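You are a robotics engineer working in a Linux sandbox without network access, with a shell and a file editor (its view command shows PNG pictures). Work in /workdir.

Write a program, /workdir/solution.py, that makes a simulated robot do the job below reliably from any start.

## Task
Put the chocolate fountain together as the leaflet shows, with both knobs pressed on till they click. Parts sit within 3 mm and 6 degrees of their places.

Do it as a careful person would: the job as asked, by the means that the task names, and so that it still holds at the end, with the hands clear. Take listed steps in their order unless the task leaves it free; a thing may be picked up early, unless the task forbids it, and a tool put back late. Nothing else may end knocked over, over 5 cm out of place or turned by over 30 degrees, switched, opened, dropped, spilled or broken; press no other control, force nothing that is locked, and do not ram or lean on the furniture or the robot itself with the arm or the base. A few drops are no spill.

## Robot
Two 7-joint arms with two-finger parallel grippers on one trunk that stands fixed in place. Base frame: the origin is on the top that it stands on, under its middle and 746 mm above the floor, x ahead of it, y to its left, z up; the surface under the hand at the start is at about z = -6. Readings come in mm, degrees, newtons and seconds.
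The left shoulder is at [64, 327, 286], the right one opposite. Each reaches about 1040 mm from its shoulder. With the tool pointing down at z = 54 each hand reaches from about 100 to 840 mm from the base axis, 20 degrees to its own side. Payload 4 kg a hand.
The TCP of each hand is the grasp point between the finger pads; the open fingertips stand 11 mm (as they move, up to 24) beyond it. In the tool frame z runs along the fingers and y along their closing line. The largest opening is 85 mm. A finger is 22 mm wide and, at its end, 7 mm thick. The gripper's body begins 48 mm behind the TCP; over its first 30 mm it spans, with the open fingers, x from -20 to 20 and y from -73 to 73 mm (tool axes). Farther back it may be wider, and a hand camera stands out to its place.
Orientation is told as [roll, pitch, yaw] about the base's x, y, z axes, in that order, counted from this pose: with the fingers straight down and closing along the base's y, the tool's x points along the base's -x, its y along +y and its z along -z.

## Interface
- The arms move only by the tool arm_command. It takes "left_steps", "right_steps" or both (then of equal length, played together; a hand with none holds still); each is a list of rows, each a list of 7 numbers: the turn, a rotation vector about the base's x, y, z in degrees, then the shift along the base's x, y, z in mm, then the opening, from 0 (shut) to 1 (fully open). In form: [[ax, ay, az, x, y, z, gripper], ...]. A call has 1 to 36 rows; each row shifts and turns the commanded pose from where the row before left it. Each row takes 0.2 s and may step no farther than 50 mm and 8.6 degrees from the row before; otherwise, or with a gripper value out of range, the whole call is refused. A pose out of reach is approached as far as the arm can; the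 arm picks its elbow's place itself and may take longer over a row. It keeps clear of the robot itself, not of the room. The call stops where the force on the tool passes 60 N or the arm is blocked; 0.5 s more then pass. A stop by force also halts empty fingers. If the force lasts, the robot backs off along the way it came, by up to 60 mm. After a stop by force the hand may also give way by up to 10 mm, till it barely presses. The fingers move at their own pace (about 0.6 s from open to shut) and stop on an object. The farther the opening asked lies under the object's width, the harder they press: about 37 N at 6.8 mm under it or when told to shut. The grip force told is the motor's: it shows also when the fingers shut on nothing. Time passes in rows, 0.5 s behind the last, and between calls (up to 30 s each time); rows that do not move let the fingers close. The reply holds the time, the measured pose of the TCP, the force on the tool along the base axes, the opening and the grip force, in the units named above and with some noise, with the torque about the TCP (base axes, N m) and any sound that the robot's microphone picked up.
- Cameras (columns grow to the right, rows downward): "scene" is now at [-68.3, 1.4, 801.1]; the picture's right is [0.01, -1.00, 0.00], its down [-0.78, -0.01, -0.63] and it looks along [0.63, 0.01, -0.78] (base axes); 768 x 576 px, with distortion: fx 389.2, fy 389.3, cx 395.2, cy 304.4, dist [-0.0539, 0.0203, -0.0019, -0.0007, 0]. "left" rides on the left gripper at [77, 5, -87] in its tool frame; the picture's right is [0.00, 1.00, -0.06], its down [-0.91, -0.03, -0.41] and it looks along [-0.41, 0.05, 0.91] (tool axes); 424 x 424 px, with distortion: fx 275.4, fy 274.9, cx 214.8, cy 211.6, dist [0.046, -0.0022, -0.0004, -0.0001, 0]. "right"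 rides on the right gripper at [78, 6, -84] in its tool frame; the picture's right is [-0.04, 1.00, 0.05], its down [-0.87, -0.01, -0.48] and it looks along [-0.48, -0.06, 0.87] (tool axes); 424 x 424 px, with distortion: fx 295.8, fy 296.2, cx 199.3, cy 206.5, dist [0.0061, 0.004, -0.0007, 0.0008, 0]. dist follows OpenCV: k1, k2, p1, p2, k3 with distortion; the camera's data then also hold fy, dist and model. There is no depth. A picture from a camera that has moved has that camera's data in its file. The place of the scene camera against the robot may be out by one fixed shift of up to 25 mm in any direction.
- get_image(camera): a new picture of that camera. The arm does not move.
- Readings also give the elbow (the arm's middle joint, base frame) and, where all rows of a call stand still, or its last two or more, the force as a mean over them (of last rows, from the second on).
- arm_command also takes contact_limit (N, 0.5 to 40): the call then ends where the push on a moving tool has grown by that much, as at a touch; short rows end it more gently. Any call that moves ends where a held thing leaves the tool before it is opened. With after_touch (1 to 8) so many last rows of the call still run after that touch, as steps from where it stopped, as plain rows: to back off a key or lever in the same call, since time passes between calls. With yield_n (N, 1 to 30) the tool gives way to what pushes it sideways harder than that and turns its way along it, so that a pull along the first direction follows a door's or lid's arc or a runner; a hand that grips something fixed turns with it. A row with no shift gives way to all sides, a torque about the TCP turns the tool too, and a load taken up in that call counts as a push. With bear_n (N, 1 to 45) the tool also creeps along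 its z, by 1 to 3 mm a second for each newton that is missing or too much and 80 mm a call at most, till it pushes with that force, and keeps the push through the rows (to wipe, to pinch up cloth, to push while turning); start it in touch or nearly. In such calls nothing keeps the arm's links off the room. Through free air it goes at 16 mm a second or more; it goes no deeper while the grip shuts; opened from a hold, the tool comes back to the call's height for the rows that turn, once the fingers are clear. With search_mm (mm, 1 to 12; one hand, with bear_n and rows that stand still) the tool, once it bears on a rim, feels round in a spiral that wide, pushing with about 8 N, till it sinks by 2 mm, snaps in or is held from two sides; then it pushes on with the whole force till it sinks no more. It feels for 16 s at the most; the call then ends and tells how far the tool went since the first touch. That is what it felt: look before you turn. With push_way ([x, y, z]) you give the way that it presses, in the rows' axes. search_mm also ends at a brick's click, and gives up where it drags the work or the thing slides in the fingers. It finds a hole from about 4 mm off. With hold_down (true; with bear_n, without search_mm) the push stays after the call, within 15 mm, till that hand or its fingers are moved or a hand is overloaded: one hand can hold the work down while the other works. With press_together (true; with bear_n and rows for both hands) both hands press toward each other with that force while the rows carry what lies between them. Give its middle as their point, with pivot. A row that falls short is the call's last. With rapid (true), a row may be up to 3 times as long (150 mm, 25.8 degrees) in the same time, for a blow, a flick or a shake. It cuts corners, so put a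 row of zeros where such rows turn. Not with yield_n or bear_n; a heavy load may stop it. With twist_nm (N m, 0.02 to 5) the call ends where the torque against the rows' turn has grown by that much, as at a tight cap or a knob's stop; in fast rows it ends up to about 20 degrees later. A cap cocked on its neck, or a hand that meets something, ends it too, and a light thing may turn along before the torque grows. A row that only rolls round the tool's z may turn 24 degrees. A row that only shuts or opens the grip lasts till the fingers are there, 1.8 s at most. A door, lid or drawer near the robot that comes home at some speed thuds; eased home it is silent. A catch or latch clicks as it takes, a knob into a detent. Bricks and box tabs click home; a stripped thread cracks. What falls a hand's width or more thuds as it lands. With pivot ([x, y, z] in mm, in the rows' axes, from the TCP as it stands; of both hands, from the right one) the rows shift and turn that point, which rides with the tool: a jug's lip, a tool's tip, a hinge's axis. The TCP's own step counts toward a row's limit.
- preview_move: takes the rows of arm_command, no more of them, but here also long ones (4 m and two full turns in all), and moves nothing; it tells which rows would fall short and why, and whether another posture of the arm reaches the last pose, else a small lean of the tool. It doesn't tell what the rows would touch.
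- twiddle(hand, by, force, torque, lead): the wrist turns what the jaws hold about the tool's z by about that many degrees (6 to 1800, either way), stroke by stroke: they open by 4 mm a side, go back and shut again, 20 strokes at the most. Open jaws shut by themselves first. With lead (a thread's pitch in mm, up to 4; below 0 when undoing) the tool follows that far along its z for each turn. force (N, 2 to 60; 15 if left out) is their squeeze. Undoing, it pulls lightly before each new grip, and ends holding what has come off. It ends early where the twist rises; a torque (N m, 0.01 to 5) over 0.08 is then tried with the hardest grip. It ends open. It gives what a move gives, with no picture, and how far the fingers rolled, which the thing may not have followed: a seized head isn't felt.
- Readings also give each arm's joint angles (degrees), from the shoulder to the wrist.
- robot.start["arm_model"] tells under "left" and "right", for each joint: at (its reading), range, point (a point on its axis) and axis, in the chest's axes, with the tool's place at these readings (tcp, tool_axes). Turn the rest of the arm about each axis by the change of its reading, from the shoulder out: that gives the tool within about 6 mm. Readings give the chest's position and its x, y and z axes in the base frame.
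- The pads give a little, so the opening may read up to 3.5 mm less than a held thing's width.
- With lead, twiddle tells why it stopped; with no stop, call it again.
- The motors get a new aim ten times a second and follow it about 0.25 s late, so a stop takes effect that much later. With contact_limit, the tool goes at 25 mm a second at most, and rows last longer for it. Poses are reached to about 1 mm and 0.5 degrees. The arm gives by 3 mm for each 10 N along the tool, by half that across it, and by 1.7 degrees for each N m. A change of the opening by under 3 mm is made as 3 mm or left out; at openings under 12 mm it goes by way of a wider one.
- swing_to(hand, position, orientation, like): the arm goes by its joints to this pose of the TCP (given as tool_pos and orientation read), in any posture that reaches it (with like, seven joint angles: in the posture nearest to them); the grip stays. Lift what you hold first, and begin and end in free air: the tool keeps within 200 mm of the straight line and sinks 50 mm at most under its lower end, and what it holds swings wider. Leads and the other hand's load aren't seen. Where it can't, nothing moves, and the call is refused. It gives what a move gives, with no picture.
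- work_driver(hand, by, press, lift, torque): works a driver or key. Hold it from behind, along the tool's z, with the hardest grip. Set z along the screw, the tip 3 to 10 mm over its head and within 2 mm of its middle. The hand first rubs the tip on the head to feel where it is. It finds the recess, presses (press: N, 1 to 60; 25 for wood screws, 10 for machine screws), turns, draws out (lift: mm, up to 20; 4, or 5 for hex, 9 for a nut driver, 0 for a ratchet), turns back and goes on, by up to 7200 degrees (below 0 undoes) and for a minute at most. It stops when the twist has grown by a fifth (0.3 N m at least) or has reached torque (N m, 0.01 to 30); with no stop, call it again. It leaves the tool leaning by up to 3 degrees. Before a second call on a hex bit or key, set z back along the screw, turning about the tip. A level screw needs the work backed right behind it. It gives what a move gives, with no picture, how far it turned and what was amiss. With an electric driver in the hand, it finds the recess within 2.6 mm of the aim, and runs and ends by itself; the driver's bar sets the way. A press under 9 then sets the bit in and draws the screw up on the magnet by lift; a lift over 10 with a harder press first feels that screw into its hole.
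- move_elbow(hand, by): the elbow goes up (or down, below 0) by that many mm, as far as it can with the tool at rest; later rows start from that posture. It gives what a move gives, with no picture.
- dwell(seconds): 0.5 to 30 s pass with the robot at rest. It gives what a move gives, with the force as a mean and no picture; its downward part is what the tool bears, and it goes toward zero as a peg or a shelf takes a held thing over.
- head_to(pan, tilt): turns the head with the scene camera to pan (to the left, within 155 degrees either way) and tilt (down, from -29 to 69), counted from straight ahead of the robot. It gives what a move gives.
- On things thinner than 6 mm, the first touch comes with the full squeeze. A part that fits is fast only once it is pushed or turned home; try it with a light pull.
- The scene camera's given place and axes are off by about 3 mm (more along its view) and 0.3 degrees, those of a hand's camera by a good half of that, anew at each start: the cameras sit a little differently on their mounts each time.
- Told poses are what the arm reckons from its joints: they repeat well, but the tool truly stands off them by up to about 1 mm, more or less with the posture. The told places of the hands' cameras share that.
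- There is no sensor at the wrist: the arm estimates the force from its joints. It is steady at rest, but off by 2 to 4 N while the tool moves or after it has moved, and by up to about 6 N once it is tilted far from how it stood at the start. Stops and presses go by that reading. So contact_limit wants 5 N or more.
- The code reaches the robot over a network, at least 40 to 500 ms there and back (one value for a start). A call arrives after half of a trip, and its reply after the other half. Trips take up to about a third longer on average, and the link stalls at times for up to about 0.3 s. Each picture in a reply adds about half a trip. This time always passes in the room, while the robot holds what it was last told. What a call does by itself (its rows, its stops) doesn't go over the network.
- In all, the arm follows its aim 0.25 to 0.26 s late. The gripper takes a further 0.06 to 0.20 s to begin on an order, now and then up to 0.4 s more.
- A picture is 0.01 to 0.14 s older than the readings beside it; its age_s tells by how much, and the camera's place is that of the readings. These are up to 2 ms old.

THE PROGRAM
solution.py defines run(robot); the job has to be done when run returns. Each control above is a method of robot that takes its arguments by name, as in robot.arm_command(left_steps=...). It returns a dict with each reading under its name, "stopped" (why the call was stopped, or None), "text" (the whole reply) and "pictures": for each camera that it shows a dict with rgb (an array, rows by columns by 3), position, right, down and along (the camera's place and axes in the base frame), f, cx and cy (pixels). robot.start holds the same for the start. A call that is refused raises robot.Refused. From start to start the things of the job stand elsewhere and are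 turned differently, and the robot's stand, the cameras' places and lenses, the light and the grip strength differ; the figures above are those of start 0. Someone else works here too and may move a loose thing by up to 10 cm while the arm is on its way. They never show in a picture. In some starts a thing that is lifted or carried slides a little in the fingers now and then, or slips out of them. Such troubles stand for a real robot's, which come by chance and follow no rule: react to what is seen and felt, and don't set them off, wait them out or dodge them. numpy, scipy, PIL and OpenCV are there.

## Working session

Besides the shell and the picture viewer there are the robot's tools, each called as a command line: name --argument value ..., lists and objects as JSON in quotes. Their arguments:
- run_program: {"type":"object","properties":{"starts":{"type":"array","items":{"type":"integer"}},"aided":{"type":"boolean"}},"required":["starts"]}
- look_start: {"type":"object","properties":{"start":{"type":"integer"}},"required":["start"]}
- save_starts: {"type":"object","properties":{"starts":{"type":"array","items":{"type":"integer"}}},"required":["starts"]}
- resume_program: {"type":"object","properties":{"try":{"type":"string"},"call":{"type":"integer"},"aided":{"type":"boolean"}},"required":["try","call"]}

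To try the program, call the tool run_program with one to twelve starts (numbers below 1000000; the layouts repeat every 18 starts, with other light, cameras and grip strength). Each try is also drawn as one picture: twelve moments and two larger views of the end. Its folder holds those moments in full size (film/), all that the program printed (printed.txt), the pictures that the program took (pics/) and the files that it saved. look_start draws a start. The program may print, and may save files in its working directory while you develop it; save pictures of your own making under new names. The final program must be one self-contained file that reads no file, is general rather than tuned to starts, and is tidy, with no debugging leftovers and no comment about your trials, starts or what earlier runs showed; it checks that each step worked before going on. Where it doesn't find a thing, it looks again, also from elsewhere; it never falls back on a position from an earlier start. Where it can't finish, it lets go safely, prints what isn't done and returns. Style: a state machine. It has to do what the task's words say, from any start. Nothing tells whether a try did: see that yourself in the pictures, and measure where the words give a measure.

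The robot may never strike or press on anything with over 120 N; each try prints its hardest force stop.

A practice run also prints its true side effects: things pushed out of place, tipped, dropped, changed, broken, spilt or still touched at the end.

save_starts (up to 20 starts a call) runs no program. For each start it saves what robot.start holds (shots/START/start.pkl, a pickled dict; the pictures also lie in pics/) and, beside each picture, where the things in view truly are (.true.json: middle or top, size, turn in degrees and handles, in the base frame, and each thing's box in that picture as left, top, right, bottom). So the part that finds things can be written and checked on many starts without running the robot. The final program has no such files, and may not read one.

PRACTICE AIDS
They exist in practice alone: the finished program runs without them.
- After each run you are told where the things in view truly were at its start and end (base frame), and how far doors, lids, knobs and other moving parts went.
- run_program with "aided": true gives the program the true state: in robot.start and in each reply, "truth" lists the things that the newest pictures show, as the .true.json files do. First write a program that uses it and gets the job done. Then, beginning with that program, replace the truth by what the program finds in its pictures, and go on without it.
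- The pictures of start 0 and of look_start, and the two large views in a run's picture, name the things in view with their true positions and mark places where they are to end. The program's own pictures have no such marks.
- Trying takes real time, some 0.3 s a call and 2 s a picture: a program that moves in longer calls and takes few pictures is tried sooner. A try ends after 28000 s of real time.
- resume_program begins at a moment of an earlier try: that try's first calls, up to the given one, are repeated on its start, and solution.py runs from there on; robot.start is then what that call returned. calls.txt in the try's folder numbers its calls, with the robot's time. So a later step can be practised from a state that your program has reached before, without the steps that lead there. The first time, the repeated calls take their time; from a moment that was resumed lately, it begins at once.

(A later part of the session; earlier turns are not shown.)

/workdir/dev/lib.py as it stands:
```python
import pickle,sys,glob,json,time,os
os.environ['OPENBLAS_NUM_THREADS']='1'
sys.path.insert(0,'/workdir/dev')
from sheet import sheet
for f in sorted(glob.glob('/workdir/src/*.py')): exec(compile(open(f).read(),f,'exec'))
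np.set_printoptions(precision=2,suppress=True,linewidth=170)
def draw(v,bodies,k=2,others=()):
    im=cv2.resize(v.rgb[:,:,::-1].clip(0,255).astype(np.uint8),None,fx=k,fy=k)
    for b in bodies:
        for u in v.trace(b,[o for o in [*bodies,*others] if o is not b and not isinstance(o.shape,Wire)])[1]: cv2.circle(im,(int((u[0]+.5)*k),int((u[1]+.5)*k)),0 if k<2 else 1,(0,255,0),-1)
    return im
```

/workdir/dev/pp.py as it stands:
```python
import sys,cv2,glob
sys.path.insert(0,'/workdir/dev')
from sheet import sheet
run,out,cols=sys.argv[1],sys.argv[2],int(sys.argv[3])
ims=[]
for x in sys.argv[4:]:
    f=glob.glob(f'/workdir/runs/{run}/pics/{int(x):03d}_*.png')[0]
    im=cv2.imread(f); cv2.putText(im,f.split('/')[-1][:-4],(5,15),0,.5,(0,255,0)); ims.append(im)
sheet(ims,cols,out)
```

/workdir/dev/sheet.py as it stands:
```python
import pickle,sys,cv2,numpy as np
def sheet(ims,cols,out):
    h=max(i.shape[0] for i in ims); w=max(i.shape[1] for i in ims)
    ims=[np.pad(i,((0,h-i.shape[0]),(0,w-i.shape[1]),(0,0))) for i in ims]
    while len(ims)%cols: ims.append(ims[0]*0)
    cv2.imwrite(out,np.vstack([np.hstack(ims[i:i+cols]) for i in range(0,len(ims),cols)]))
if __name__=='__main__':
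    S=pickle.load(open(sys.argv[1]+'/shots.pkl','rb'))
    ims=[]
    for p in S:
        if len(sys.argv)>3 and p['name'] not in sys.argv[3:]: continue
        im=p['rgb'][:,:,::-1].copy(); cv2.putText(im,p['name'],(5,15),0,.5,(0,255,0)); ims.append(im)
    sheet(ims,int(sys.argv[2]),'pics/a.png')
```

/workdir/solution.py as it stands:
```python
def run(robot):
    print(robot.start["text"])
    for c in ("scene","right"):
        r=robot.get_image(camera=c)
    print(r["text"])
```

resume_program --try "022_start113" --call 577

```text
start 113: the program ran to its end; ended at 1424 s after 2 calls; force stops 0; side effects: fountain crown is still touched; picture: runs/024_start113/film.png
truly, at the start (base frame, mm): seal ring middle [654.0, 307.0, 7.0]; auger middle [469.0, 243.0, 77.0], turned 115.0 degrees; tower tube middle [748.0, 423.0, 20.0], turned 144.0 degrees; large fountain tier middle [496.0, -326.0, 22.0], turned -44.0 degrees; tower tube middle [387.0, 309.0, 9.0], turned 96.0 degrees; medium fountain tier middle [655.0, -347.0, 22.0], turned 164.0 degrees; tower tube middle [599.0, 340.0, 33.0], turned -162.0 degrees; small fountain tier middle [718.0, -65.0, 22.0], turned 129.0 degrees; fountain crown middle [744.0, -191.0, 10.0], turned 150.0 degrees; heat knob middle [605.0, 278.0, 12.0], turned 175.0 degrees; motor knob middle [640.0, 439.0, -1.0], turned -142.0 degrees; chocolate fountain leaflet middle [315.0, 3.0, 128.0], turned 87.0 degrees; chocolate fountain base middle [569.0, 59.0, 47.0], turned 90.0 degrees; fountain work board middle [587.0, 33.0, 5.0], turned 90.0 degrees
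truly, at the end (base frame, mm): auger middle [569.0, 24.0, 148.0], turned 100.0 degrees; large fountain tier middle [569.0, 24.0, 99.0], turned 13.0 degrees; tower tube middle [568.0, 24.0, 195.0], turned -115.0 degrees; medium fountain tier middle [569.0, 24.0, 149.0], turned -146.0 degrees; small fountain tier middle [568.0, 23.0, 199.0], turned 139.0 degrees; fountain crown middle [569.0, 24.0, 305.0], turned -178.0 degrees; heat knob middle [605.0, 278.0, 12.0], turned 175.0 degrees; motor knob middle [640.0, 439.0, -1.0], turned -142.0 degrees; chocolate fountain base middle [569.0, 59.0, 47.0], turned 90.0 degrees; fountain work board middle [587.0, 33.0, 5.0], turned 90.0 degrees; chocolate fountain leaflet middle [315.0, 3.0, 128.0], turned 87.0 degrees
clock: 1422.5
left_tool_pos: [399.7, 439.8, 389.5]
left_orientation: [-0.2, 9.9, -165.1]
left_contact_force: [2.9, -1.1, -1.8]
left_moment: [0.36, 0.42, 0.1]
left_gripper_width: 85.2
left_finger_force: 0.0
left_joint angles: [-21.3, -1.3, -2.7, 93.5, -0.5, 77.9, 3.7]
left_elbow: [49.0, 331.1, 706.0]
right_tool_pos: [566.5, 22.6, 329.3]
right_orientation: [-0.3, 29.6, -150.3]
right_contact_force: [-0.5, -0.6, 0.0]
right_moment: [0.17, 0.0, -0.18]
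right_gripper_width: 49.6
right_finger_force: 49.9
right_joint angles: [35.4, 22.4, -1.1, 81.7, 4.7, 46.5, -8.9]
right_elbow: [194.1, -242.0, 675.0]
chest position: [-0.2, -0.0, 286.0]
chest axes: [[1.0, 0.0, 0.0], [0.0, 1.0, 0.0], [0.0, 0.0, 1.0]]
head pan, tilt: [0.1, 52.0]
taken
```

```bash
cd /workdir; cp final_021.py solution.py; for s in 109 110 111 112 114; do echo "== $s: $(cat runs/022_start$s/printed.txt)"; ls runs/022_start$s/pics | grep png | sed 's/.png//; s/_left/L/; s/_right/R/; s/_scene/_SCENE/' | tr '\n' ' '; echo; done
python3 - <<'E'
import sys,cv2
sys.path.insert(0,'/workdir/dev')
from sheet import sheet
ims=[]
for s in (109,110,111,112,114):
    im=cv2.imread(f'/workdir/runs/022_start{s}/film.png')[600:,53:587]
    im=cv2.resize(im[90:290,120:430],None,fx=2,fy=2,interpolation=cv2.INTER_CUBIC)
    cv2.putText(im,str(s),(5,20),0,.7,(0,255,0)); ims.append(im)
sheet(ims,3,'/tmp/s1.png')
E
```

```text
== 109: The fountain is put together, and both knobs have clicked.
000L 000R 000_SCENE 007_SCENE 010L 013L 017L 019L 023L 031L 033L 037R 040R 043R 045R 048R 050R 054R 060L 063L 066L 077L 078R 081L 082R 096L 097R 103R 106R 108R 119R 120L 123R 124L 134R 135L 142L 146L 148L 157L 158R 161L 162R 168L 169R 179L 180R 184R 187R 189R 199R 200L 203R 204L 214R 215L 224R 227R 229R 238R 239L 242R 243L 249R 250L 259R 260L 268R 271R 273R 282R 283L 286R 287L 297R 298L 302R 306R 308R 324R 325L 328R 329L 334R 335L 344R 345L 354R 357R 359R 371R 372L 375R 376L 386R 387L 393R 396R 398R 409R 410L 413R 414L 423R 424L 429L 432L 434L 442L 443R 446L 447R 457L 458R 474L 477L 479L 485L 486R 489L 490R 500L 501R 
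== 110: The fountain is put together, and both knobs have clicked.
000L 000R 000_SCENE 011_SCENE 014L 016L 019L 021L 024L 029L 036L 040R 043R 046R 048R 053R 058R 063R 070L 073L 076L 089L 090R 093L 094R 107L 108R 115L 119L 121L 132L 133R 136L 137R 147L 148R 157L 160L 162L 170L 171R 174L 175R 180L 181R 191L 192R 196R 199R 201R 209R 210L 213R 214L 224R 225L 229L 232L 234L 245L 246R 249L 250R 255L 256R 266L 267R 273R 276R 278R 288R 289L 292R 293L 302R 303L 311L 314L 316L 325L 326R 329L 330R 335L 336R 346L 347R 351R 354R 356R 366R 368R 373R 375_SCENE 378R 381R 383R 393R 394L 397R 398L 408R 409L 413R 416R 418R 427R 428L 431R 432L 441R 442L 446L 450L 452L 462L 463R 466L 467R 477L 478R 496L 500L 502L 508L 509R 512L 513R 522L 523R 
== 111: The fountain is put together, and both knobs have clicked.
000L 000R 000_SCENE 008_SCENE 011L 014L 017L 021L 025L 029L 031L 035R 038R 040R 043R 047R 052R 055R 060L 063L 065L 075L 076R 079L 080R 093L 094R 098L 102L 104L 116L 117R 120L 121R 131L 132R 142L 145L 147L 155L 156R 160L 161R 166L 167R 177L 178R 182R 185R 187R 198R 199L 203R 204L 213R 214L 220L 223L 225L 234L 235R 238L 239R 245L 246R 255L 256R 261R 264R 266R 276R 277L 280R 281L 290R 291L 297L 300L 302L 310L 311R 314L 315R 320L 321R 331L 332R 338R 341R 343R 355R 356L 359R 360L 370R 371L 378R 381R 386R 392R 398R 400_SCENE 402R 405R 407R 414R 415L 418R 419L 429R 430L 433L 436L 438L 448L 449R 452L 453R 462L 463R 482L 485L 487L 495L 496R 499L 500R 510L 511R 
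== 112: The fountain is put together, and both knobs have clicked.
000L 000R 000_SCENE 009_SCENE 012L 014L 021L 023L 028L 032L 040L 048R 051R 055R 058R 062R 065R 068R 075L 078L 080L 092L 093R 096L 097R 111L 112R 118L 121L 123L 133L 134R 137L 138R 148L 149R 154L 157L 159L 168L 169R 173L 174R 179L 180R 190L 191R 195R 198R 200R 209R 211R 215R 217_SCENE 219R 222R 224R 233R 235R 237R 240_SCENE 245R 248R 250R 259R 260L 264R 265L 274R 275L 282L 285L 287L 296L 297R 300L 301R 306L 307R 316L 317R 321R 324R 326R 333R 334L 338R 339L 348R 349L 355L 358L 360L 369L 370R 373L 374R 380L 381R 390L 391R 396R 399R 402R 413R 414L 417R 418L 428R 429L 435R 438R 440R 450R 451L 454R 455L 464R 465L 470L 473L 475L 486L 487R 490L 491R 499L 500R 519L 522L 524L 533L 534R 537L 538R 547L 548R 
== 114: The fountain is put together, and both knobs have clicked.
000L 000R 000_SCENE 009_SCENE 012L 014L 019L 022L 026L 034L 043L 048R 051R 056R 058R 061R 065R 069R 075L 078L 081L 095L 096R 099L 100R 114L 115R 122L 125L 127L 136L 137R 140L 141R 151L 152R 157L 160L 162L 174L 175R 178L 179R 184L 186R 195L 196R 204R 207R 210R 221R 222L 225R 226L 236R 237L 244L 247L 249L 257L 258R 261L 262R 267L 268R 278L 279R 284R 287R 289R 298R 299L 302R 303L 313R 314L 319R 322R 324R 332R 333L 336R 337L 342R 343L 353R 354L 357R 360R 362R 373R 374L 377R 378L 387R 388L 395R 398R 400R 408R 409L 412R 413L 422R 423L 428L 431L 433L 440L 441R 444L 445R 455L 456R 472L 475L 477L 483L 484R 487L 488R 497L 498R 
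```

View /tmp/s1.png

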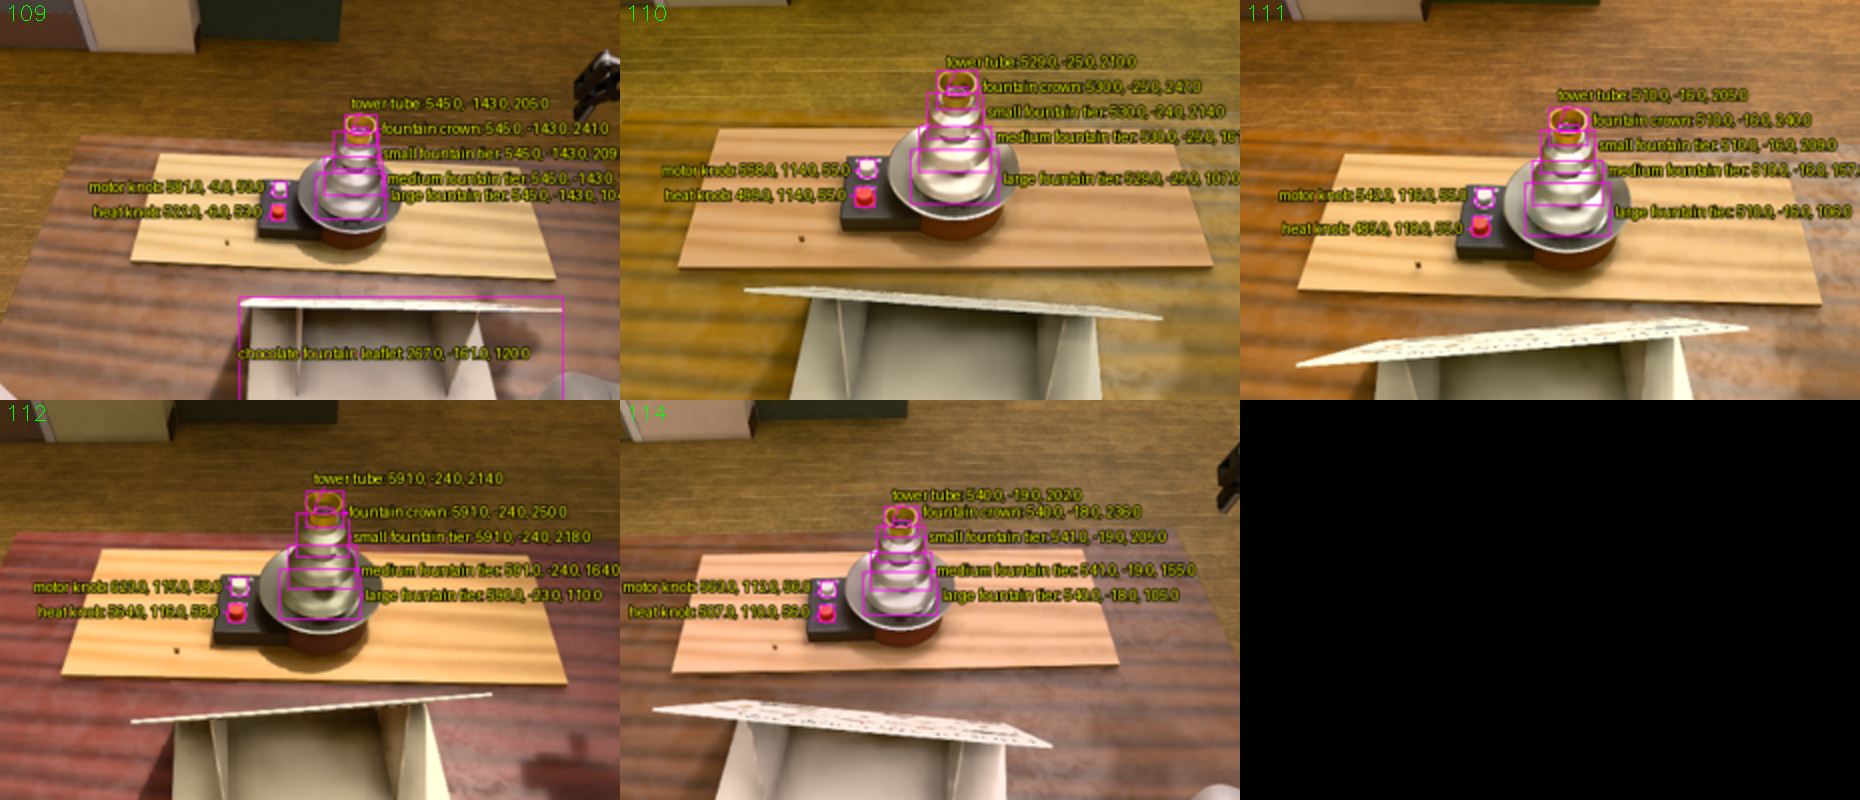

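```bash
cd /workdir; python3 dev/pp.py 022_start110 /tmp/a.png 4 356 366 368 383; python3 dev/pp.py 022_start111 /tmp/b.png 4 378 381 386 407;  python3 dev/pp.py 022_start112 /tmp/c.png 4 200 209 219 224 233 235 245 250; python3 -c "
import cv2,numpy as np
cv2.imwrite('/tmp/s1.png',np.vstack([cv2.imread(f'/tmp/{x}.png') for x in 'abc']))"
python3 - <<'E'
import re,glob,os
for s,ps in ((110,[356]),(111,[378]),(112,[200,224])):
    d=f'/workdir/runs/022_start{s}'
    pics=sorted(int(os.path.basename(f)[:3]) for f in glob.glob(d+'/pics/*.png') if not os.path.basename(f).startswith('000'))
    L=open(d+'/calls.txt').read().splitlines()
    gi=[i for i,l in enumerate(L) if 'get_image' in l]
    for p in ps:
        i=gi[pics.index(p)]
        print(s,p,' | '.join(L[i:i+11]))
E
```

```text
110 356 315 682.3 s get_image | 316 683.4 s arm_command | 317 684.8 s arm_command | 318 687.1 s arm_command | 319 688.6 s arm_command | 320 692.3 s arm_command | 321 693.8 s arm_command | 322 695.0 s swing_to | 323 698.9 s swing_to | 324 699.1 s get_image | 325 703.9 s swing_to
111 378 335 729.8 s get_image | 336 731.5 s arm_command | 337 734.0 s arm_command | 338 734.2 s get_image | 339 738.2 s arm_command | 340 739.5 s arm_command | 341 742.8 s swing_to | 342 743.0 s get_image | 343 746.5 s swing_to | 344 749.5 s swing_to | 345 752.5 s swing_to
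112 200 169 359.0 s get_image | 170 359.9 s arm_command | 171 361.8 s arm_command | 172 364.0 s arm_command | 173 365.1 s arm_command | 174 368.7 s arm_command | 175 370.1 s arm_command | 176 373.2 s swing_to | 177 373.2 s get_image | 178 379.7 s swing_to | 179 379.8 s get_image
112 224 191 413.8 s get_image | 192 414.7 s arm_command | 193 415.9 s arm_command | 194 417.9 s arm_command | 195 419.2 s arm_command | 196 422.8 s arm_command | 197 424.0 s arm_command | 198 427.4 s swing_to | 199 427.5 s get_image | 200 433.5 s swing_to | 201 433.6 s get_image
```

View /tmp/s1.png

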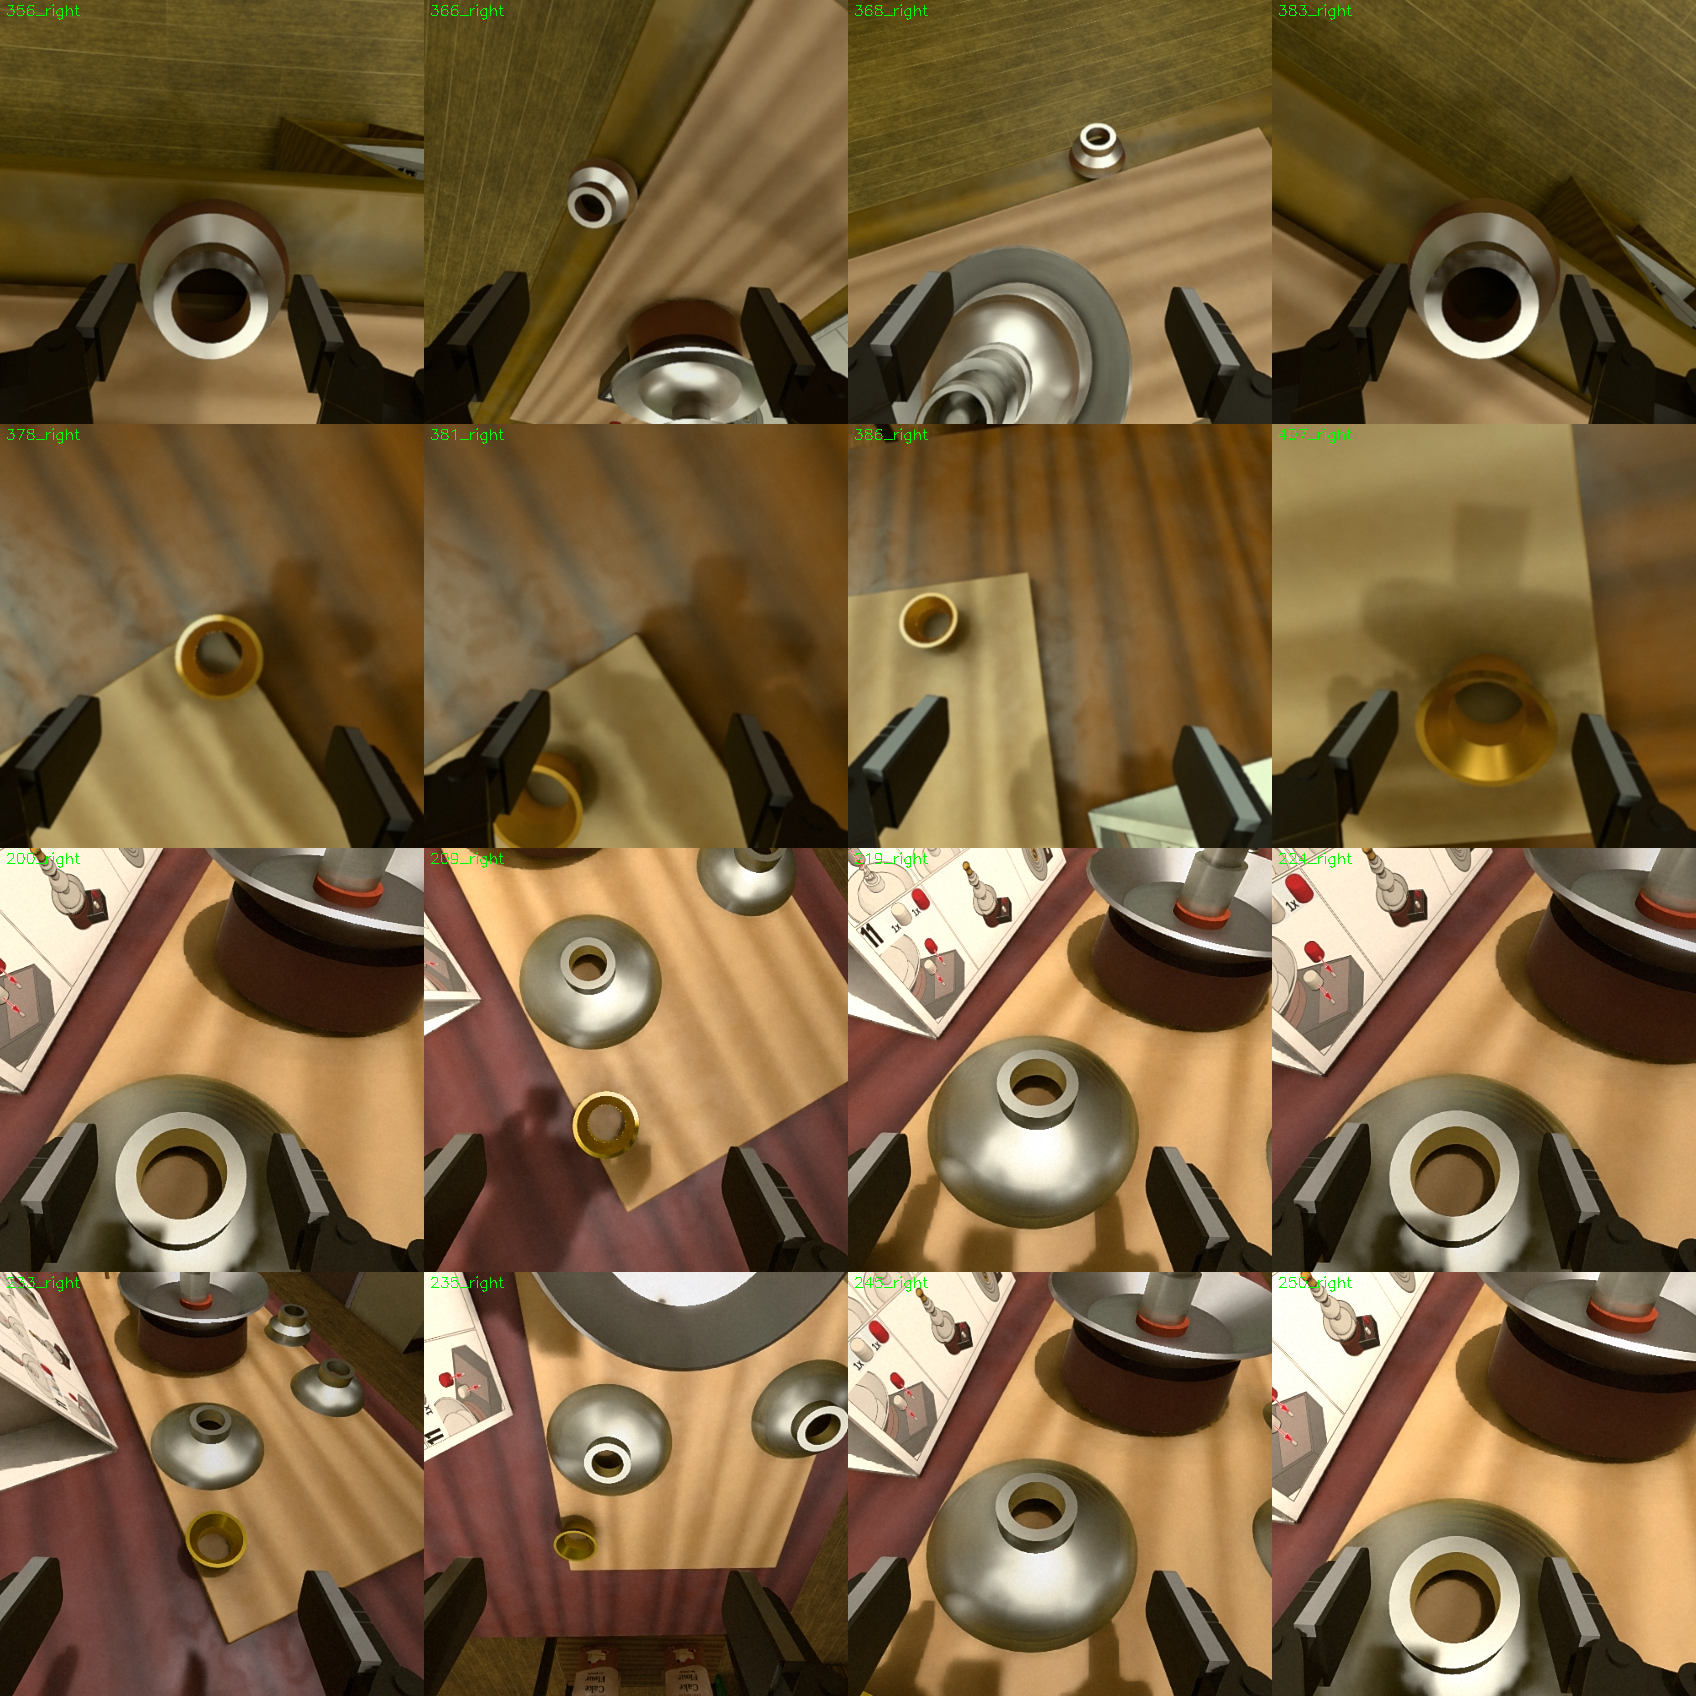

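```bash
cd /workdir; cat dev/replay.py; cat dev/debug.py; cat runs/022_start113/pics/011_left.json; for d in runs/*_start59 runs/*_start77 runs/*_start95; do echo $d $(ls $d/pics | grep scene.png | tr '\n' ' '); done
```

```text
exec(open('/workdir/dev/lib.py').read())
VERB=[False]
def log(*a,quiet=False):
    if VERB[0]: print('   ',*[round(x,2) if isinstance(x,float) else x for x in a])
NAMES={'tube':'tower tube','large tier':'large fountain tier','medium tier':'medium fountain tier','small tier':'small fountain tier','crown':'fountain crown'}
P=lambda t: None if t is None else Pose(*t)
class Run:
    def __init__(s,name):
        s.name=name; s.start,s.R=pickle.load(open(f'/workdir/runs/{name}/rec.pkl','rb')); s.S=pickle.load(open(f'/workdir/runs/{name}/snap.pkl','rb'))
        s.job=Job(type('R',(),{'start':s.start})); s.shapes=None
    def readings(s,i):
        for k,a,r in s.R[max(0,i-6):i]:
            if isinstance(r,dict): s.job.link.readings.update(r)
    def at(s,i):
        j=s.job; b=j.bench; S=s.S[i]; s.readings(i)
        b.board=P(S["fountain"]); b.fountain,b.scale,b.board_tints=P(S['fountain']),S['scale'],S['tints']; b.mounts.update({k:P(v) for k,v in S['mounts'].items()})
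        b.leaflet=[Body(Block(l,h),P(p)) for l,h,p in S['leaflet']]
        if S['parts']: s.shapes=s.shapes or part_shapes(b.scale)
        b.parts=[]
        for k,p,se in S['parts']:
            q=Part(k,s.shapes[k]); q.pose,q.seated=P(p),se; b.parts.append(q)
        j.arm=j.arms[S['arm']=='right']; j.part=None if S['part'] is None else b.parts[S['part']]; j.todo=STEPS[len(STEPS)-S['todo']:]; j.shift=S['shift']; j.unseen=[]
        for a in j.arms: a.load=None; a.aim=a.pose
        if S['load']: j.arm.load=Body(j.part.shape,P(S['load']))
        return j
    def view(s,i):
        j=s.job; s.readings(i); (n,p),=s.R[i-1][2]['pictures'].items(); p=dict(p,rgb=cv2.imdecode(p['rgb'],1))
        return View(p,n,j.bench.mounts,[b for a in j.arms for b in (a.hand_bodies(a.pose) if a.name==n else a.bodies(a.joints))])
    def truth(s,i,kind,near):
        T=[t for k,a,r in s.R[max(0,i-2):i][::-1] if isinstance(r,dict) for t in r.get('truth') or [] if t['name']==NAMES.get(kind,kind)]
        return min(T,key=lambda t:round(norm(np.array(t['centre'])-near)/30),default=None)
    def pics(s,*states): return [i for i,S in s.S.items() if S['state'] in states]


import pickle,traceback,time
np.set_printoptions(precision=2,suppress=True,linewidth=170,legacy='1.25')
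_L=[]; _REC=[]; _SNAP={}; _J=[]; _TR={}
def log(*a,quiet=False):
    _L.append(('q' if quiet else '')+'[%d] '%len(_REC)+' '.join('%.2f'%x if isinstance(x,float) else str(np.round(x,2)) if isinstance(x,tuple) else str(x) for x in a))
def _pp(p): return None if p is None else (p.p.copy(),p.R.copy())
def _snap():
    if not _J or not _J[0].bench.fountain: return
    j=_J[0]; b=j.bench
    _SNAP[len(_REC)]=dict(fountain=_pp(b.fountain),scale=b.scale,mounts={k:_pp(v) for k,v in b.mounts.items()},tints=dict(b.board_tints),
        leaflet=[(x.shape.low,x.shape.high,_pp(x.pose)) for x in b.leaflet],parts=[(p.kind,_pp(p.pose),p.seated) for p in b.parts],
        load=j.arm.load and _pp(j.arm.load.pose),arm=j.arm.name,part=j.part and b.parts.index(j.part),todo=len(j.todo),state=_J[1],shift=j.shift.copy())
class _Rec:
    def __init__(s,r): s.r=r; s.Refused=r.Refused; s.start=r.start
    def __getattr__(s,k):
        def f(**a):
            try: rep=getattr(s.r,k)(**a)
            except s.Refused as e: _REC.append((k,a,str(e))); log('REFUSED',k,str(e)); raise
            _REC.append((k,a,rep))
            if k=='get_image': _snap()
            if rep.get('heard'): log('   HEARD',rep['heard'])
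            if rep.get('stopped') and 'as much as was asked' not in rep['stopped']: log('   STOP',k,rep.get('stopped'))
            return rep
        return f
def _wrap(name):
    f=getattr(Job,name)
    def g(self):
        t=time.process_time(); _J[:]=[self,name]
        if self.link.readings['clock']>3200 or t>2400: raise RuntimeError('debug guard')
        try: r=f(self)
        except Setback as e: log('SETBACK in',name,str(e)); raise
        if name=='choose' and r==self.reach:
            p=self.plan; log('== plan',p.part.kind,p.arm.name,p.part.middle.round(),'tilt',round(angle_between(p.grip.axis,-UP)),'az',round(bearing((p.pick.pose@p.grip).R[:,1]))+90,'cost',float(p.pick.cost),float(p.cost),'cpu',time.process_time()-t,'clock',self.link.readings['clock'])
        if name in('survey','search'): log(name.upper(),self.bench.fountain.p,float(self.bench.scale*100),'cpu',time.process_time()-t,'lost',[p.kind for p in self.bench.lost()])
        if name=='report': log('REPORT',[s.kind for s in self.todo],self.link.readings['clock'])
        return r
    g.__name__=name
    setattr(Job,name,g)
_seen=False
for _n in list(vars(Job)):
    _seen|=_n=='overview'
    if _seen and callable(vars(Job)[_n]) and vars(Job)[_n].__code__.co_argcount==1: _wrap(_n)
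def run(robot):
    try: Job(_Rec(robot)).run()
    except Exception: log(traceback.format_exc()); print(_L[-1][-400:])
    open('log.txt','w').write('\n'.join(_L)+'\n')
    for k,a,r in _REC:
        for p in (r.get('pictures') or {}).values() if isinstance(r,dict) else (): p['rgb']=cv2.imencode('.png',np.asarray(p['rgb']))[1]
    pickle.dump((robot.start,_REC),open('rec.pkl','wb')); pickle.dump(_SNAP,open('snap.pkl','wb'))
{"position": [559.7, -29.5, 403.3], "right": [-0.7544, -0.6553, 0.0382], "down": [-0.6224, 0.7326, 0.2757], "along": [-0.2087, 0.1843, -0.9605], "f": 284.6, "cx": 199.3, "cy": 224.7, "fy": 284.4, "dist": [-0.0031, 0.0078, -0.0002, -0.001, 0], "model": "radial", "age_s": 0.039}runs/013_start59 000_scene.png 010_scene.png 418_scene.png 674_scene.png
runs/014_start59 000_scene.png 010_scene.png
runs/015_start59 000_scene.png 010_scene.png
runs/016_start77 000_scene.png 009_scene.png 267_scene.png 323_scene.png 398_scene.png 550_scene.png 625_scene.png 652_scene.png
runs/019_start95 000_scene.png 009_scene.png 123_scene.png 393_scene.png 439_scene.png 496_scene.png 543_scene.png 591_scene.png
runs/020_start95 395_scene.png 459_scene.png 526_scene.png 596_scene.png
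```

```bash
cd /workdir; cat src/e_zbench.py
```

```text
class Part(Body):
    """A loose part; its pose is None while it is not known."""

    def __init__(self, kind, shape):
        super().__init__(shape, None)
        self.kind, self.seated = kind, False


def refit(views, body, others, shift=4.0, tilt=8.0, reaches=(4.5, 3, 3, 1.5, 1.5), axes=np.eye(3)):
    """The body moved onto the pictures' edges, by about the given shift and tilt at most.

    Bright things look a little too large, so their size in a picture is not trusted for their distance.
    """
    def moved(x):
        R = turn(axes @ x[3:6]) @ turn(body.pose.axis * x[6])
        return [Body(body.shape, body.pose.turned(R, body.middle).moved(axes @ x[:3]))]

    def nearer(view, x):
        return view.camera.moved(x[7] * (body.middle - view.camera.p))

    spread = np.r_[np.ones(3) * shift, np.ones(3) * tilt, 60 if isinstance(body.shape, Auger) else 1e-3, 0.025]
    return moved(fit(views, moved, spread, others, reaches, nearer))[0]


def right_way_round(views, knob, others):
    """The knob, turned end for end if that agrees better with where the pictures show its hole."""
    votes = 0.0
    for view, (z, sense) in itertools.product(views, ((knob.shape.height, 1), (0, -1))):
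        middle, rim = (knob.pose(circle((0, 0, z), radius)[::4]) for radius in (1.5, 7.5))
        sight = view.camera.p - middle[0]
        facing = sense * unit(sight) @ knob.pose.axis
        if facing > 0.3 and view.shows(rim, others).all():
            hole = view.brightness(middle).min() < view.brightness(rim).min() - 0.3
            votes += sense * (2 if hole else -1) * facing / norm(sight)
    return knob.reversed() if votes > 0 else knob


def along_coil(views, auger, others):
    """The auger screwed along its coil, which looks the same everywhere and either way round, till its ends match."""
    ends = [(0, np.eye(3)), (auger.shape.height, turn([180, 0, 0]))]
    moves = [Pose(UP * z, turn(UP * 360 * z / auger.shape.pitch) @ flip)
             for end, flip in ends for z in end + np.arange(-32, 33, 4)]
    best = max((Body(auger.shape, auger.pose @ move) for move in moves), key=lambda body: support(views, body, others))
    return refit(views, best, others)


def sits(body, seat):
    """Whether a body is in its place on a seat."""
    offset = body.middle - seat.pose(body.shape.middle)
    return norm(offset[:2]) < 3 and abs(offset[2]) < 2.5 and angle_between(body.pose.axis, UP) < 5


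def nearby(views, body, reach):
    """The body moved sideways, within some reach, to where it best matches the pictures."""
    shifts = grid((-reach, reach + 1), (-reach, reach + 1), 1)
    scores = sweep(views, body.shape, [body.pose.R], body.middle + shifts)[0] - norm(shifts) / 400
    return Body(body.shape, body.pose.moved(shifts[scores.argmax()]))


class Bench:
    """What is known of the work place: the fountain's base, the leaflet, the loose parts and the cameras' mounts."""

    def __init__(self):
        self.mounts = {name: Pose() for name in ("scene", "left", "right")}
        self.board_tints = {}
        self.fountain, self.board, self.scale = None, None, 1.0
        self.leaflet, self.parts = [], []

    def at(self, points):
        return self.fountain(np.asarray(points, float) * self.scale)

    def on_board(self, points):
        return self.board(np.asarray(points, float) * self.scale)

    def base(self):
        return [*fountain_bodies(self.fountain, self.scale)[:-1], Body(Block(*PANEL, self.scale), self.fountain)]

    def ground(self):
        table = Block((-900, -1100, -90), (600, 1100, BOARD[0][2]), self.scale)
        return [Body(table, self.board), Body(Block(*BOARD, self.scale), self.board)]

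    def things(self, without=None):
        """All that stands on the table and the board."""
        return self.base() + self.leaflet + [part for part in self.parts if part.pose and part is not without]

    def loose(self):
        return [part for part in self.parts if part.pose and not part.seated]

    def lost(self):
        return [part for part in self.parts if not part.pose]

    def tower(self):
        return [part for part in self.parts if part.seated]

    def floor(self, points):
        """Height of the table, the board, the panel or the bowl under each point."""
        height = np.full(len(points), float(BOARD[0][2]))
        for pose, (low, high) in ((self.board, BOARD), (self.fountain, PANEL)):
            local = pose.local(points) / self.scale
            height[np.all((local[:, :2] > low[:2]) & (local[:, :2] < high[:2]), axis=1)] = high[2]
        radius, (rim, bottom) = norm(local[:, :2]), BOWL[6:8]
        height = np.where(radius < rim[0], np.interp(radius, *zip(bottom, rim)), height)
        return self.fountain.p[2] + height * self.scale

    def calibrate(self, views, reaches):
        """Fits the base's pose and scale together with the errors of the cameras' told poses."""
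        names = list(self.mounts)

        def bodies(x):
            pose, scale = Pose(self.fountain.p + x[:3], turn(UP * x[3]) @ self.fountain.R), self.scale + x[4]
            return [*fountain_bodies(pose, scale), Body(Block(*PANEL, scale), pose), Body(Block(*BOARD, scale), pose)]

        def mount(name, x):
            error = x[5:].reshape(-1, 6)[names.index(name)]
            return Pose(error[:3], turn(error[3:]))

        spread = [8, 8, 6, 3, 0.03] + [15] * 3 + [0.3] * 3 + [1.7, 1.7, 2.5, 0.2, 0.2, 0.2] * 2
        start = np.concatenate([np.zeros(5)] + [np.r_[pose.p, rotvec_of(pose.R)] for pose in self.mounts.values()])
        x = fit(views, bodies, spread, self.things()[len(self.base()):], reaches,
                lambda view, x: view.told @ mount(view.name, x), start)
        self.fountain = self.board = bodies(x)[0].pose
        self.scale += x[4]
        self.mounts.update({name: mount(name, x) for name in names})

    def register(self, view, seat, hiders, spread):
        """Shifts a view's camera so that the fountain round a seat lies on the picture's edges."""
        fixed = [*fountain_bodies(self.fountain, self.scale), *self.tower()]
        near = [body for body in fixed if norm((body.middle - seat)[:2]) < 80]
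        far = [body for body in fixed if body not in near and not isinstance(body.shape, Wire)]
        camera = view.camera
        view.shift = view.shift + fit([view], lambda _: near, spread, [*hiders, *far, self.base()[-1]],
                                      (4.5, 3, 2.25, 1.5), lambda _, x: camera.moved(x))

    def follow_base(self, views, hiders):
        """Tells whether the views show the base to have been moved; if so it is placed anew, with the tower."""
        def bodies(pose):
            return [*fountain_bodies(pose, self.scale), Body(Block(*PANEL, self.scale), pose)]

        def fitted(start):
            def pose(x):
                return Pose(start.p + [x[0], x[1], 0], turn(UP * x[2]) @ start.R)
            return pose(fit(views, lambda x: bodies(pose(x)), (5, 5, 2), hiders, (7.5, 4.5, 3, 2.25, 1.5)))

        hiders = [*hiders, *self.leaflet, *self.tower()]
        poses = [self.fountain, fitted(self.fountain)]
        (before, sight), (after, _) = (support(views, bodies(pose)[0], hiders) for pose in poses)
        log("base", before, after, sight, poses[1].p - poses[0].p, quiet=True)
        if max(before, after) < 0.2 and sight > 0.5:
            yaw = round(bearing(self.fountain.R[:, 0]))
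            found = find_fountain(views, self.fountain.p + grid((-120, 121), (-120, 121), 3),
                                  range(yaw - 46, yaw + 47, 2), [self.scale])
            poses.append(fitted(found[0]) if found else self.fountain)
            after = support(views, bodies(poses[-1])[0], hiders)[0]
        corners = [(0, 0, 0), *DISCS]
        moved = norm(poses[-1](corners) - self.fountain(corners)).max()
        if after < max(0.3, before + 0.1) or sight < 0.5 or moved < max(4.5, 14 / len(views)):
            return False
        for part in self.tower():
            part.pose = poses[-1] @ self.fountain.inverse() @ part.pose
        self.fountain = poses[-1]
        return True

    def learn_tints(self, views):
        board = self.on_board(grid((-120, 160), (-400, 420), 20))
        for name in self.mounts:
            samples = [view.tints(board, self.things()) for view in views if view.name == name]
            self.board_tints[name] = np.median(np.concatenate(samples), axis=0)

    def upright_poses(self, shape, places):
        """Ways and middles for a part that stands, or leans over an edge of the board."""
        standing = np.c_[places[:, :2], self.floor(places)] + shape.middle
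        poses = [(shape.SPINS, standing)]
        local = self.board.local(places)[:, :2]
        low, high = (np.array(corner[:2]) * self.scale for corner in BOARD)
        for axis, sense in itertools.product((0, 1), (1, -1)):
            beyond = sense * (local[:, axis] - (high if sense > 0 else low)[axis])
            along = (local[:, 1 - axis] > low[1 - axis]) & (local[:, 1 - axis] < high[1 - axis])
            band = along & (beyond > -2) & (beyond < 0.8 * shape.radius)
            if band.any() and shape.height < 2 * shape.radius:
                slope = min(-BOARD[0][2] * self.scale / (1.45 * shape.radius), 0.7)
                axes = turn_onto(UP, UP + sense * slope * self.board.R[:, axis])
                feet = np.c_[places[band, :2], self.board.p[2] - slope * beyond[band]]
                poses.append(([axes], feet + axes @ shape.middle))
        return poses

    def resting(self, shape, places, tilts, step):
        """Ways and middles for a part that rests on the floor at some tilts, all round in steps."""
        ways = [turn(UP * yaw) @ turn([0, tilt, 0]) for tilt in tilts for yaw in range(0, 360, step)]
        skin = shape.filled.skin(14) - shape.middle
        middles = np.repeat(places[None], len(ways), axis=0)
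        for axes, row in zip(ways, middles):
            points = (row[:, None] + skin @ axes.T).reshape(-1, 3)
            row[:, 2] += (self.floor(points) - points[:, 2]).reshape(len(row), len(skin)).max(axis=1)
        return ways, middles

    def fallen_poses(self, shape, places):
        """Ways and middles for a part that lies on its side or upside down."""
        if isinstance(shape, Auger):
            return [self.resting(shape, places, [90], 6)]
        return [self.resting(shape, places, [tilt], step) for tilt, step in [(180, 360), (90, 15)][:1 + shape.can_lie]]

    def propped_poses(self, shape, places):
        """Ways and middles for a part that rests aslant."""
        step, tilts = (10, (60, 70, 80)) if isinstance(shape, Auger) else (24, (15, 32, 50, 72))
        return [self.resting(shape, places, [tilt, 180 - tilt], step) for tilt in tilts]

    def measure(self, views, body, others, **spread):
        """Refits a part at rest; one that comes out nearly upright on the floor is set exactly so."""
        body = refit(views, body, others, **spread)
        if body.shape.reversible and body.pose.axis[2] < 0:
            body = body.reversed()
        if isinstance(body.shape, Knob):
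            body = right_way_round(views, body, others)
        if isinstance(body.shape, Auger) and body.pose.axis[2] < 0.9 and len(views) > 2:
            body = along_coil(views, body, others)
        floor = self.floor(body.middle[None])[0]
        if angle_between(body.pose.axis, UP) < 6 and abs(body.pose.p[2] - floor) < 3:
            level = body.pose.turned(turn_onto(body.pose.axis, UP), body.middle)
            body = refit(views, Body(body.shape, level.moved(UP * (floor - level.p[2]))), others,
                         (2, 2, 1e-3), 1e-3, (2.25, 1.5))
        return body

    def relocate(self, part, views):
        """Measures a loose part anew where it was; its pose is lost if it does not show there."""
        others = self.things(part)
        bodies = [self.measure(views, start, others, shift=2, tilt=3, reaches=(6, 4.5, 3, 1.5, 1.5))
                  for start in (part, nearby(views, part, 6))]
        marks = [self.mark(part.kind, body, views, others, True) - 0.05 * (body is not bodies[0]) for body in bodies]
        log("look", max(marks), bodies[np.argmax(marks)].middle - part.middle, angle_between(bodies[np.argmax(marks)].pose.axis, part.pose.axis), np.array(marks), quiet=len(views) > 1)
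        part.pose = bodies[np.argmax(marks)].pose if max(marks) > least_mark(part.kind, True) else None

    def take_stock(self, views, places, seat=None, kind=None):
        """Forgets parts that the views show to be gone, and looks for lost ones: at a seat, then at the places."""
        for part in self.loose():
            if support(views, part, self.things(part))[1] > 1.2:
                self.relocate(part, views)
        for part in [part for part in self.lost() if part.kind == kind][:1]:
            self.locate_over(part, views, seat)
        marks = {part: least_mark(part.kind) for part in self.lost()}
        for poses, part in itertools.product((self.upright_poses, self.fallen_poses, self.propped_poses), marks):
            if not part.pose:
                marks[part] = self.locate(part, views, places, poses, marks[part])
            elif marks[part] < least_mark(part.kind) + 0.1:
                around = places[norm((places - part.middle)[:, :2]) < 30]
                marks[part] = self.locate(part, views, around, poses, marks[part] + 0.03)

    def locate_over(self, part, views, seat):
        """Looks for a part on its seat or caught above it, and sets its pose if it is there."""
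        others, heights = self.things(part), np.arange(0, seat.rise, 1.5)
        scores = sweep(views, part.shape, [np.eye(3)], seat.pose.p + part.shape.middle + heights[:, None] * UP)[0]
        starts = [seat.pose @ Pose(UP * heights[i], spin)
                  for i in [0, *peaks(scores, heights[:, None], 2, 5)] for spin in part.shape.SPINS]
        starts.append(nearby(views, Body(part.shape, seat.pose), 3).pose)
        bodies = [refit(views, Body(part.shape, pose), others, 1.5, 3) for pose in starts]
        marks = [self.mark(part.kind, body, views, others, True) - 0.08 * (not sits(body, seat)) for body in bodies]
        log("over", part.kind, len(views), np.array(marks), bodies[np.argmax(marks)].pose.p - seat.pose.p, angle_between(bodies[np.argmax(marks)].pose.axis, UP))
        part.pose = bodies[np.argmax(marks)].pose if max(marks) > least_mark(part.kind, True) + 0.04 else None

    def locate(self, part, views, places, poses, best):
        """Looks for a part in some poses at the places; sets its pose if that beats a mark, and gives the best mark."""
        others = [Body(body.shape.filled, body.pose) if isinstance(body, Part) else body for body in self.things(part)]
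        if poses != self.upright_poses:
            spots = np.c_[places[:, :2], self.floor(places) + min(part.shape.radius, part.shape.height / 2)]
            votes = [view.shows(spots, others) * (view.striking[view.cells(view.pixels(spots))] - 0.5)
                     for view in views]
            places = places[np.sum(votes, axis=0) > 0]
        rough = []
        for ways, middles in poses(part.shape, places):
            middles = np.broadcast_to(middles, (len(ways), *middles.shape[-2:]))
            middles = middles[:, gaps(as_balls(middles.mean(axis=0))[:, None], others) > 2]
            for axes, row, scores in zip(ways, middles, sweep(views, part.shape, ways, middles, others)):
                for i in peaks(scores, row, 8, 14):
                    body = centred(part.shape, row[i], axes)
                    rough.append((scores[i] + 0.32 * gleam(part.kind, body, views, others), body))
        tried = []
        for _, body in sorted(rough, key=lambda entry: -entry[0]):
            if len(tried) < 10 and sum(norm(body.middle - middle) < 30 for middle in tried) < 4:
                tried.append(body.middle)
                near = [view for view in views if view.shows(body.middle[None], others)[0]]
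                body = self.measure(near, body, others)
                mark = self.mark(part.kind, body, near, others)
                if mark > best and gaps(as_balls(body.pose(part.shape.skin(8))), others + self.ground()) > -4:
                    best, part.pose = mark, body.pose
        log("locate", part.kind, poses.__name__, best, part.pose and part.middle, part.pose and angle_between(part.pose.axis, UP), quiet=True)
        return best

    def locate_held(self, kind, views, body, tool):
        """A part as it now sits between the pads, where it may have slid and tipped; None if it does not show."""
        others, rough = self.things(), []
        slides = grid((-16, 17), (-16, 17), 2) @ tool.R.T[[0, 2, 1]]
        for tilt in range(-33, 34, 3):
            pose = body.pose.turned(turn(tilt * tool.R[:, 1]), tool([0, 0, 12]))
            middles = pose(body.shape.middle) + slides
            scores = sweep(views, body.shape, [pose.R], middles)[0] - abs(tilt) / 500 - norm(slides) / 400
            rough.append((scores.max(), centred(body.shape, middles[scores.argmax()], pose.R)))
        starts = [body, *(start for _, start in sorted(rough, key=lambda entry: -entry[0])[:4])]
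        bodies = [refit(views, start, others, (2, 1, 2), (1, 2.5, 1), (6, 4.5, 3, 3, 1.5, 1.5), tool.R)
                  for start in starts]
        doubts = [0.05 * (found is not bodies[0]) + angle_between(found.pose.axis, body.pose.axis) / 300
                  + norm(found.middle - body.middle) / 200 for found in bodies]
        marks = [self.mark(kind, found, views, others, True) - doubt / len(views)
                 for found, doubt in zip(bodies, doubts)]
        log("held", len(views), np.array(marks), (bodies[np.argmax(marks)].middle - body.middle) @ tool.R, rotvec_of(turn_onto(body.pose.axis, bodies[np.argmax(marks)].pose.axis)) @ tool.R)
        return bodies[np.argmax(marks)] if max(marks) > least_mark(kind, True) - 0.03 else None

    def locate_held_ring(self, view, ring, tool, width):
        """The ring, squeezed oval, where the picture shows its colour between the pads; None if it does not show."""
        outer, wall = ring.shape.radius, ring.shape.length[0]
        across = (width - wall) / 2
        oval = np.array(circle((0, 0, 0), 1)) * [1.8 * (outer - wall / 2) - 0.8 * across, across, 0]
        way = unit(np.cross(tool.R[:, 1], ring.pose.axis))
        axes = np.array([way, tool.R[:, 1], ring.pose.axis])
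        slides = np.arange(-12, 12.5, 0.5)
        points = np.array([ring.middle + slides[:, None, None] * way + oval @ turn([0, tilt, 0]) @ axes
                           for tilt in range(-50, 51, 10)])
        colours = np.maximum(view.rgb[view.cells(view.pixels(points))], 0) + 6
        redness = np.log(colours[..., 0] / colours[..., 1]) - self.board_tints[view.name][0]
        shares = np.mean(redness > TINTS["seal ring"][0][0], axis=2).max(axis=0)
        log("held ring", shares.max(), slides[shares > shares.max() - 0.04].mean())
        if shares.max() < 0.55:
            return None
        return Body(ring.shape, ring.pose.moved(way * slides[shares > shares.max() - 0.04].mean()))

    def has_colour(self, kind, body, views, others):
        core = Body(getattr(body.shape, "core", body.shape).slim, body.pose)
        skin = body.pose(core.shape.skin(4))
        tints = [tint for view in views for tint in view.tints(skin, [core, *others]) - self.board_tints[view.name]]
        low, high = TINTS.get(kind, STEEL_TINT)
        return bool(tints) and np.all((np.median(tints, axis=0) > low) & (np.median(tints, axis=0) < high))

    def mark(self, kind, body, views, others, expected=False):
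        """How well the pictures bear out that a part of this kind is there.

        Shiny parts take on the hand's colour when it is near, so an expected one is known by its edges alone.
        """
        if (kind == "seal ring" or not expected) and not self.has_colour(kind, body, views, others):
            return 0.0
        share, sight = support(views, body, others)
        return (share + 0.22 * gleam(kind, body, views, others)) * sight / (sight + 0.15)
```

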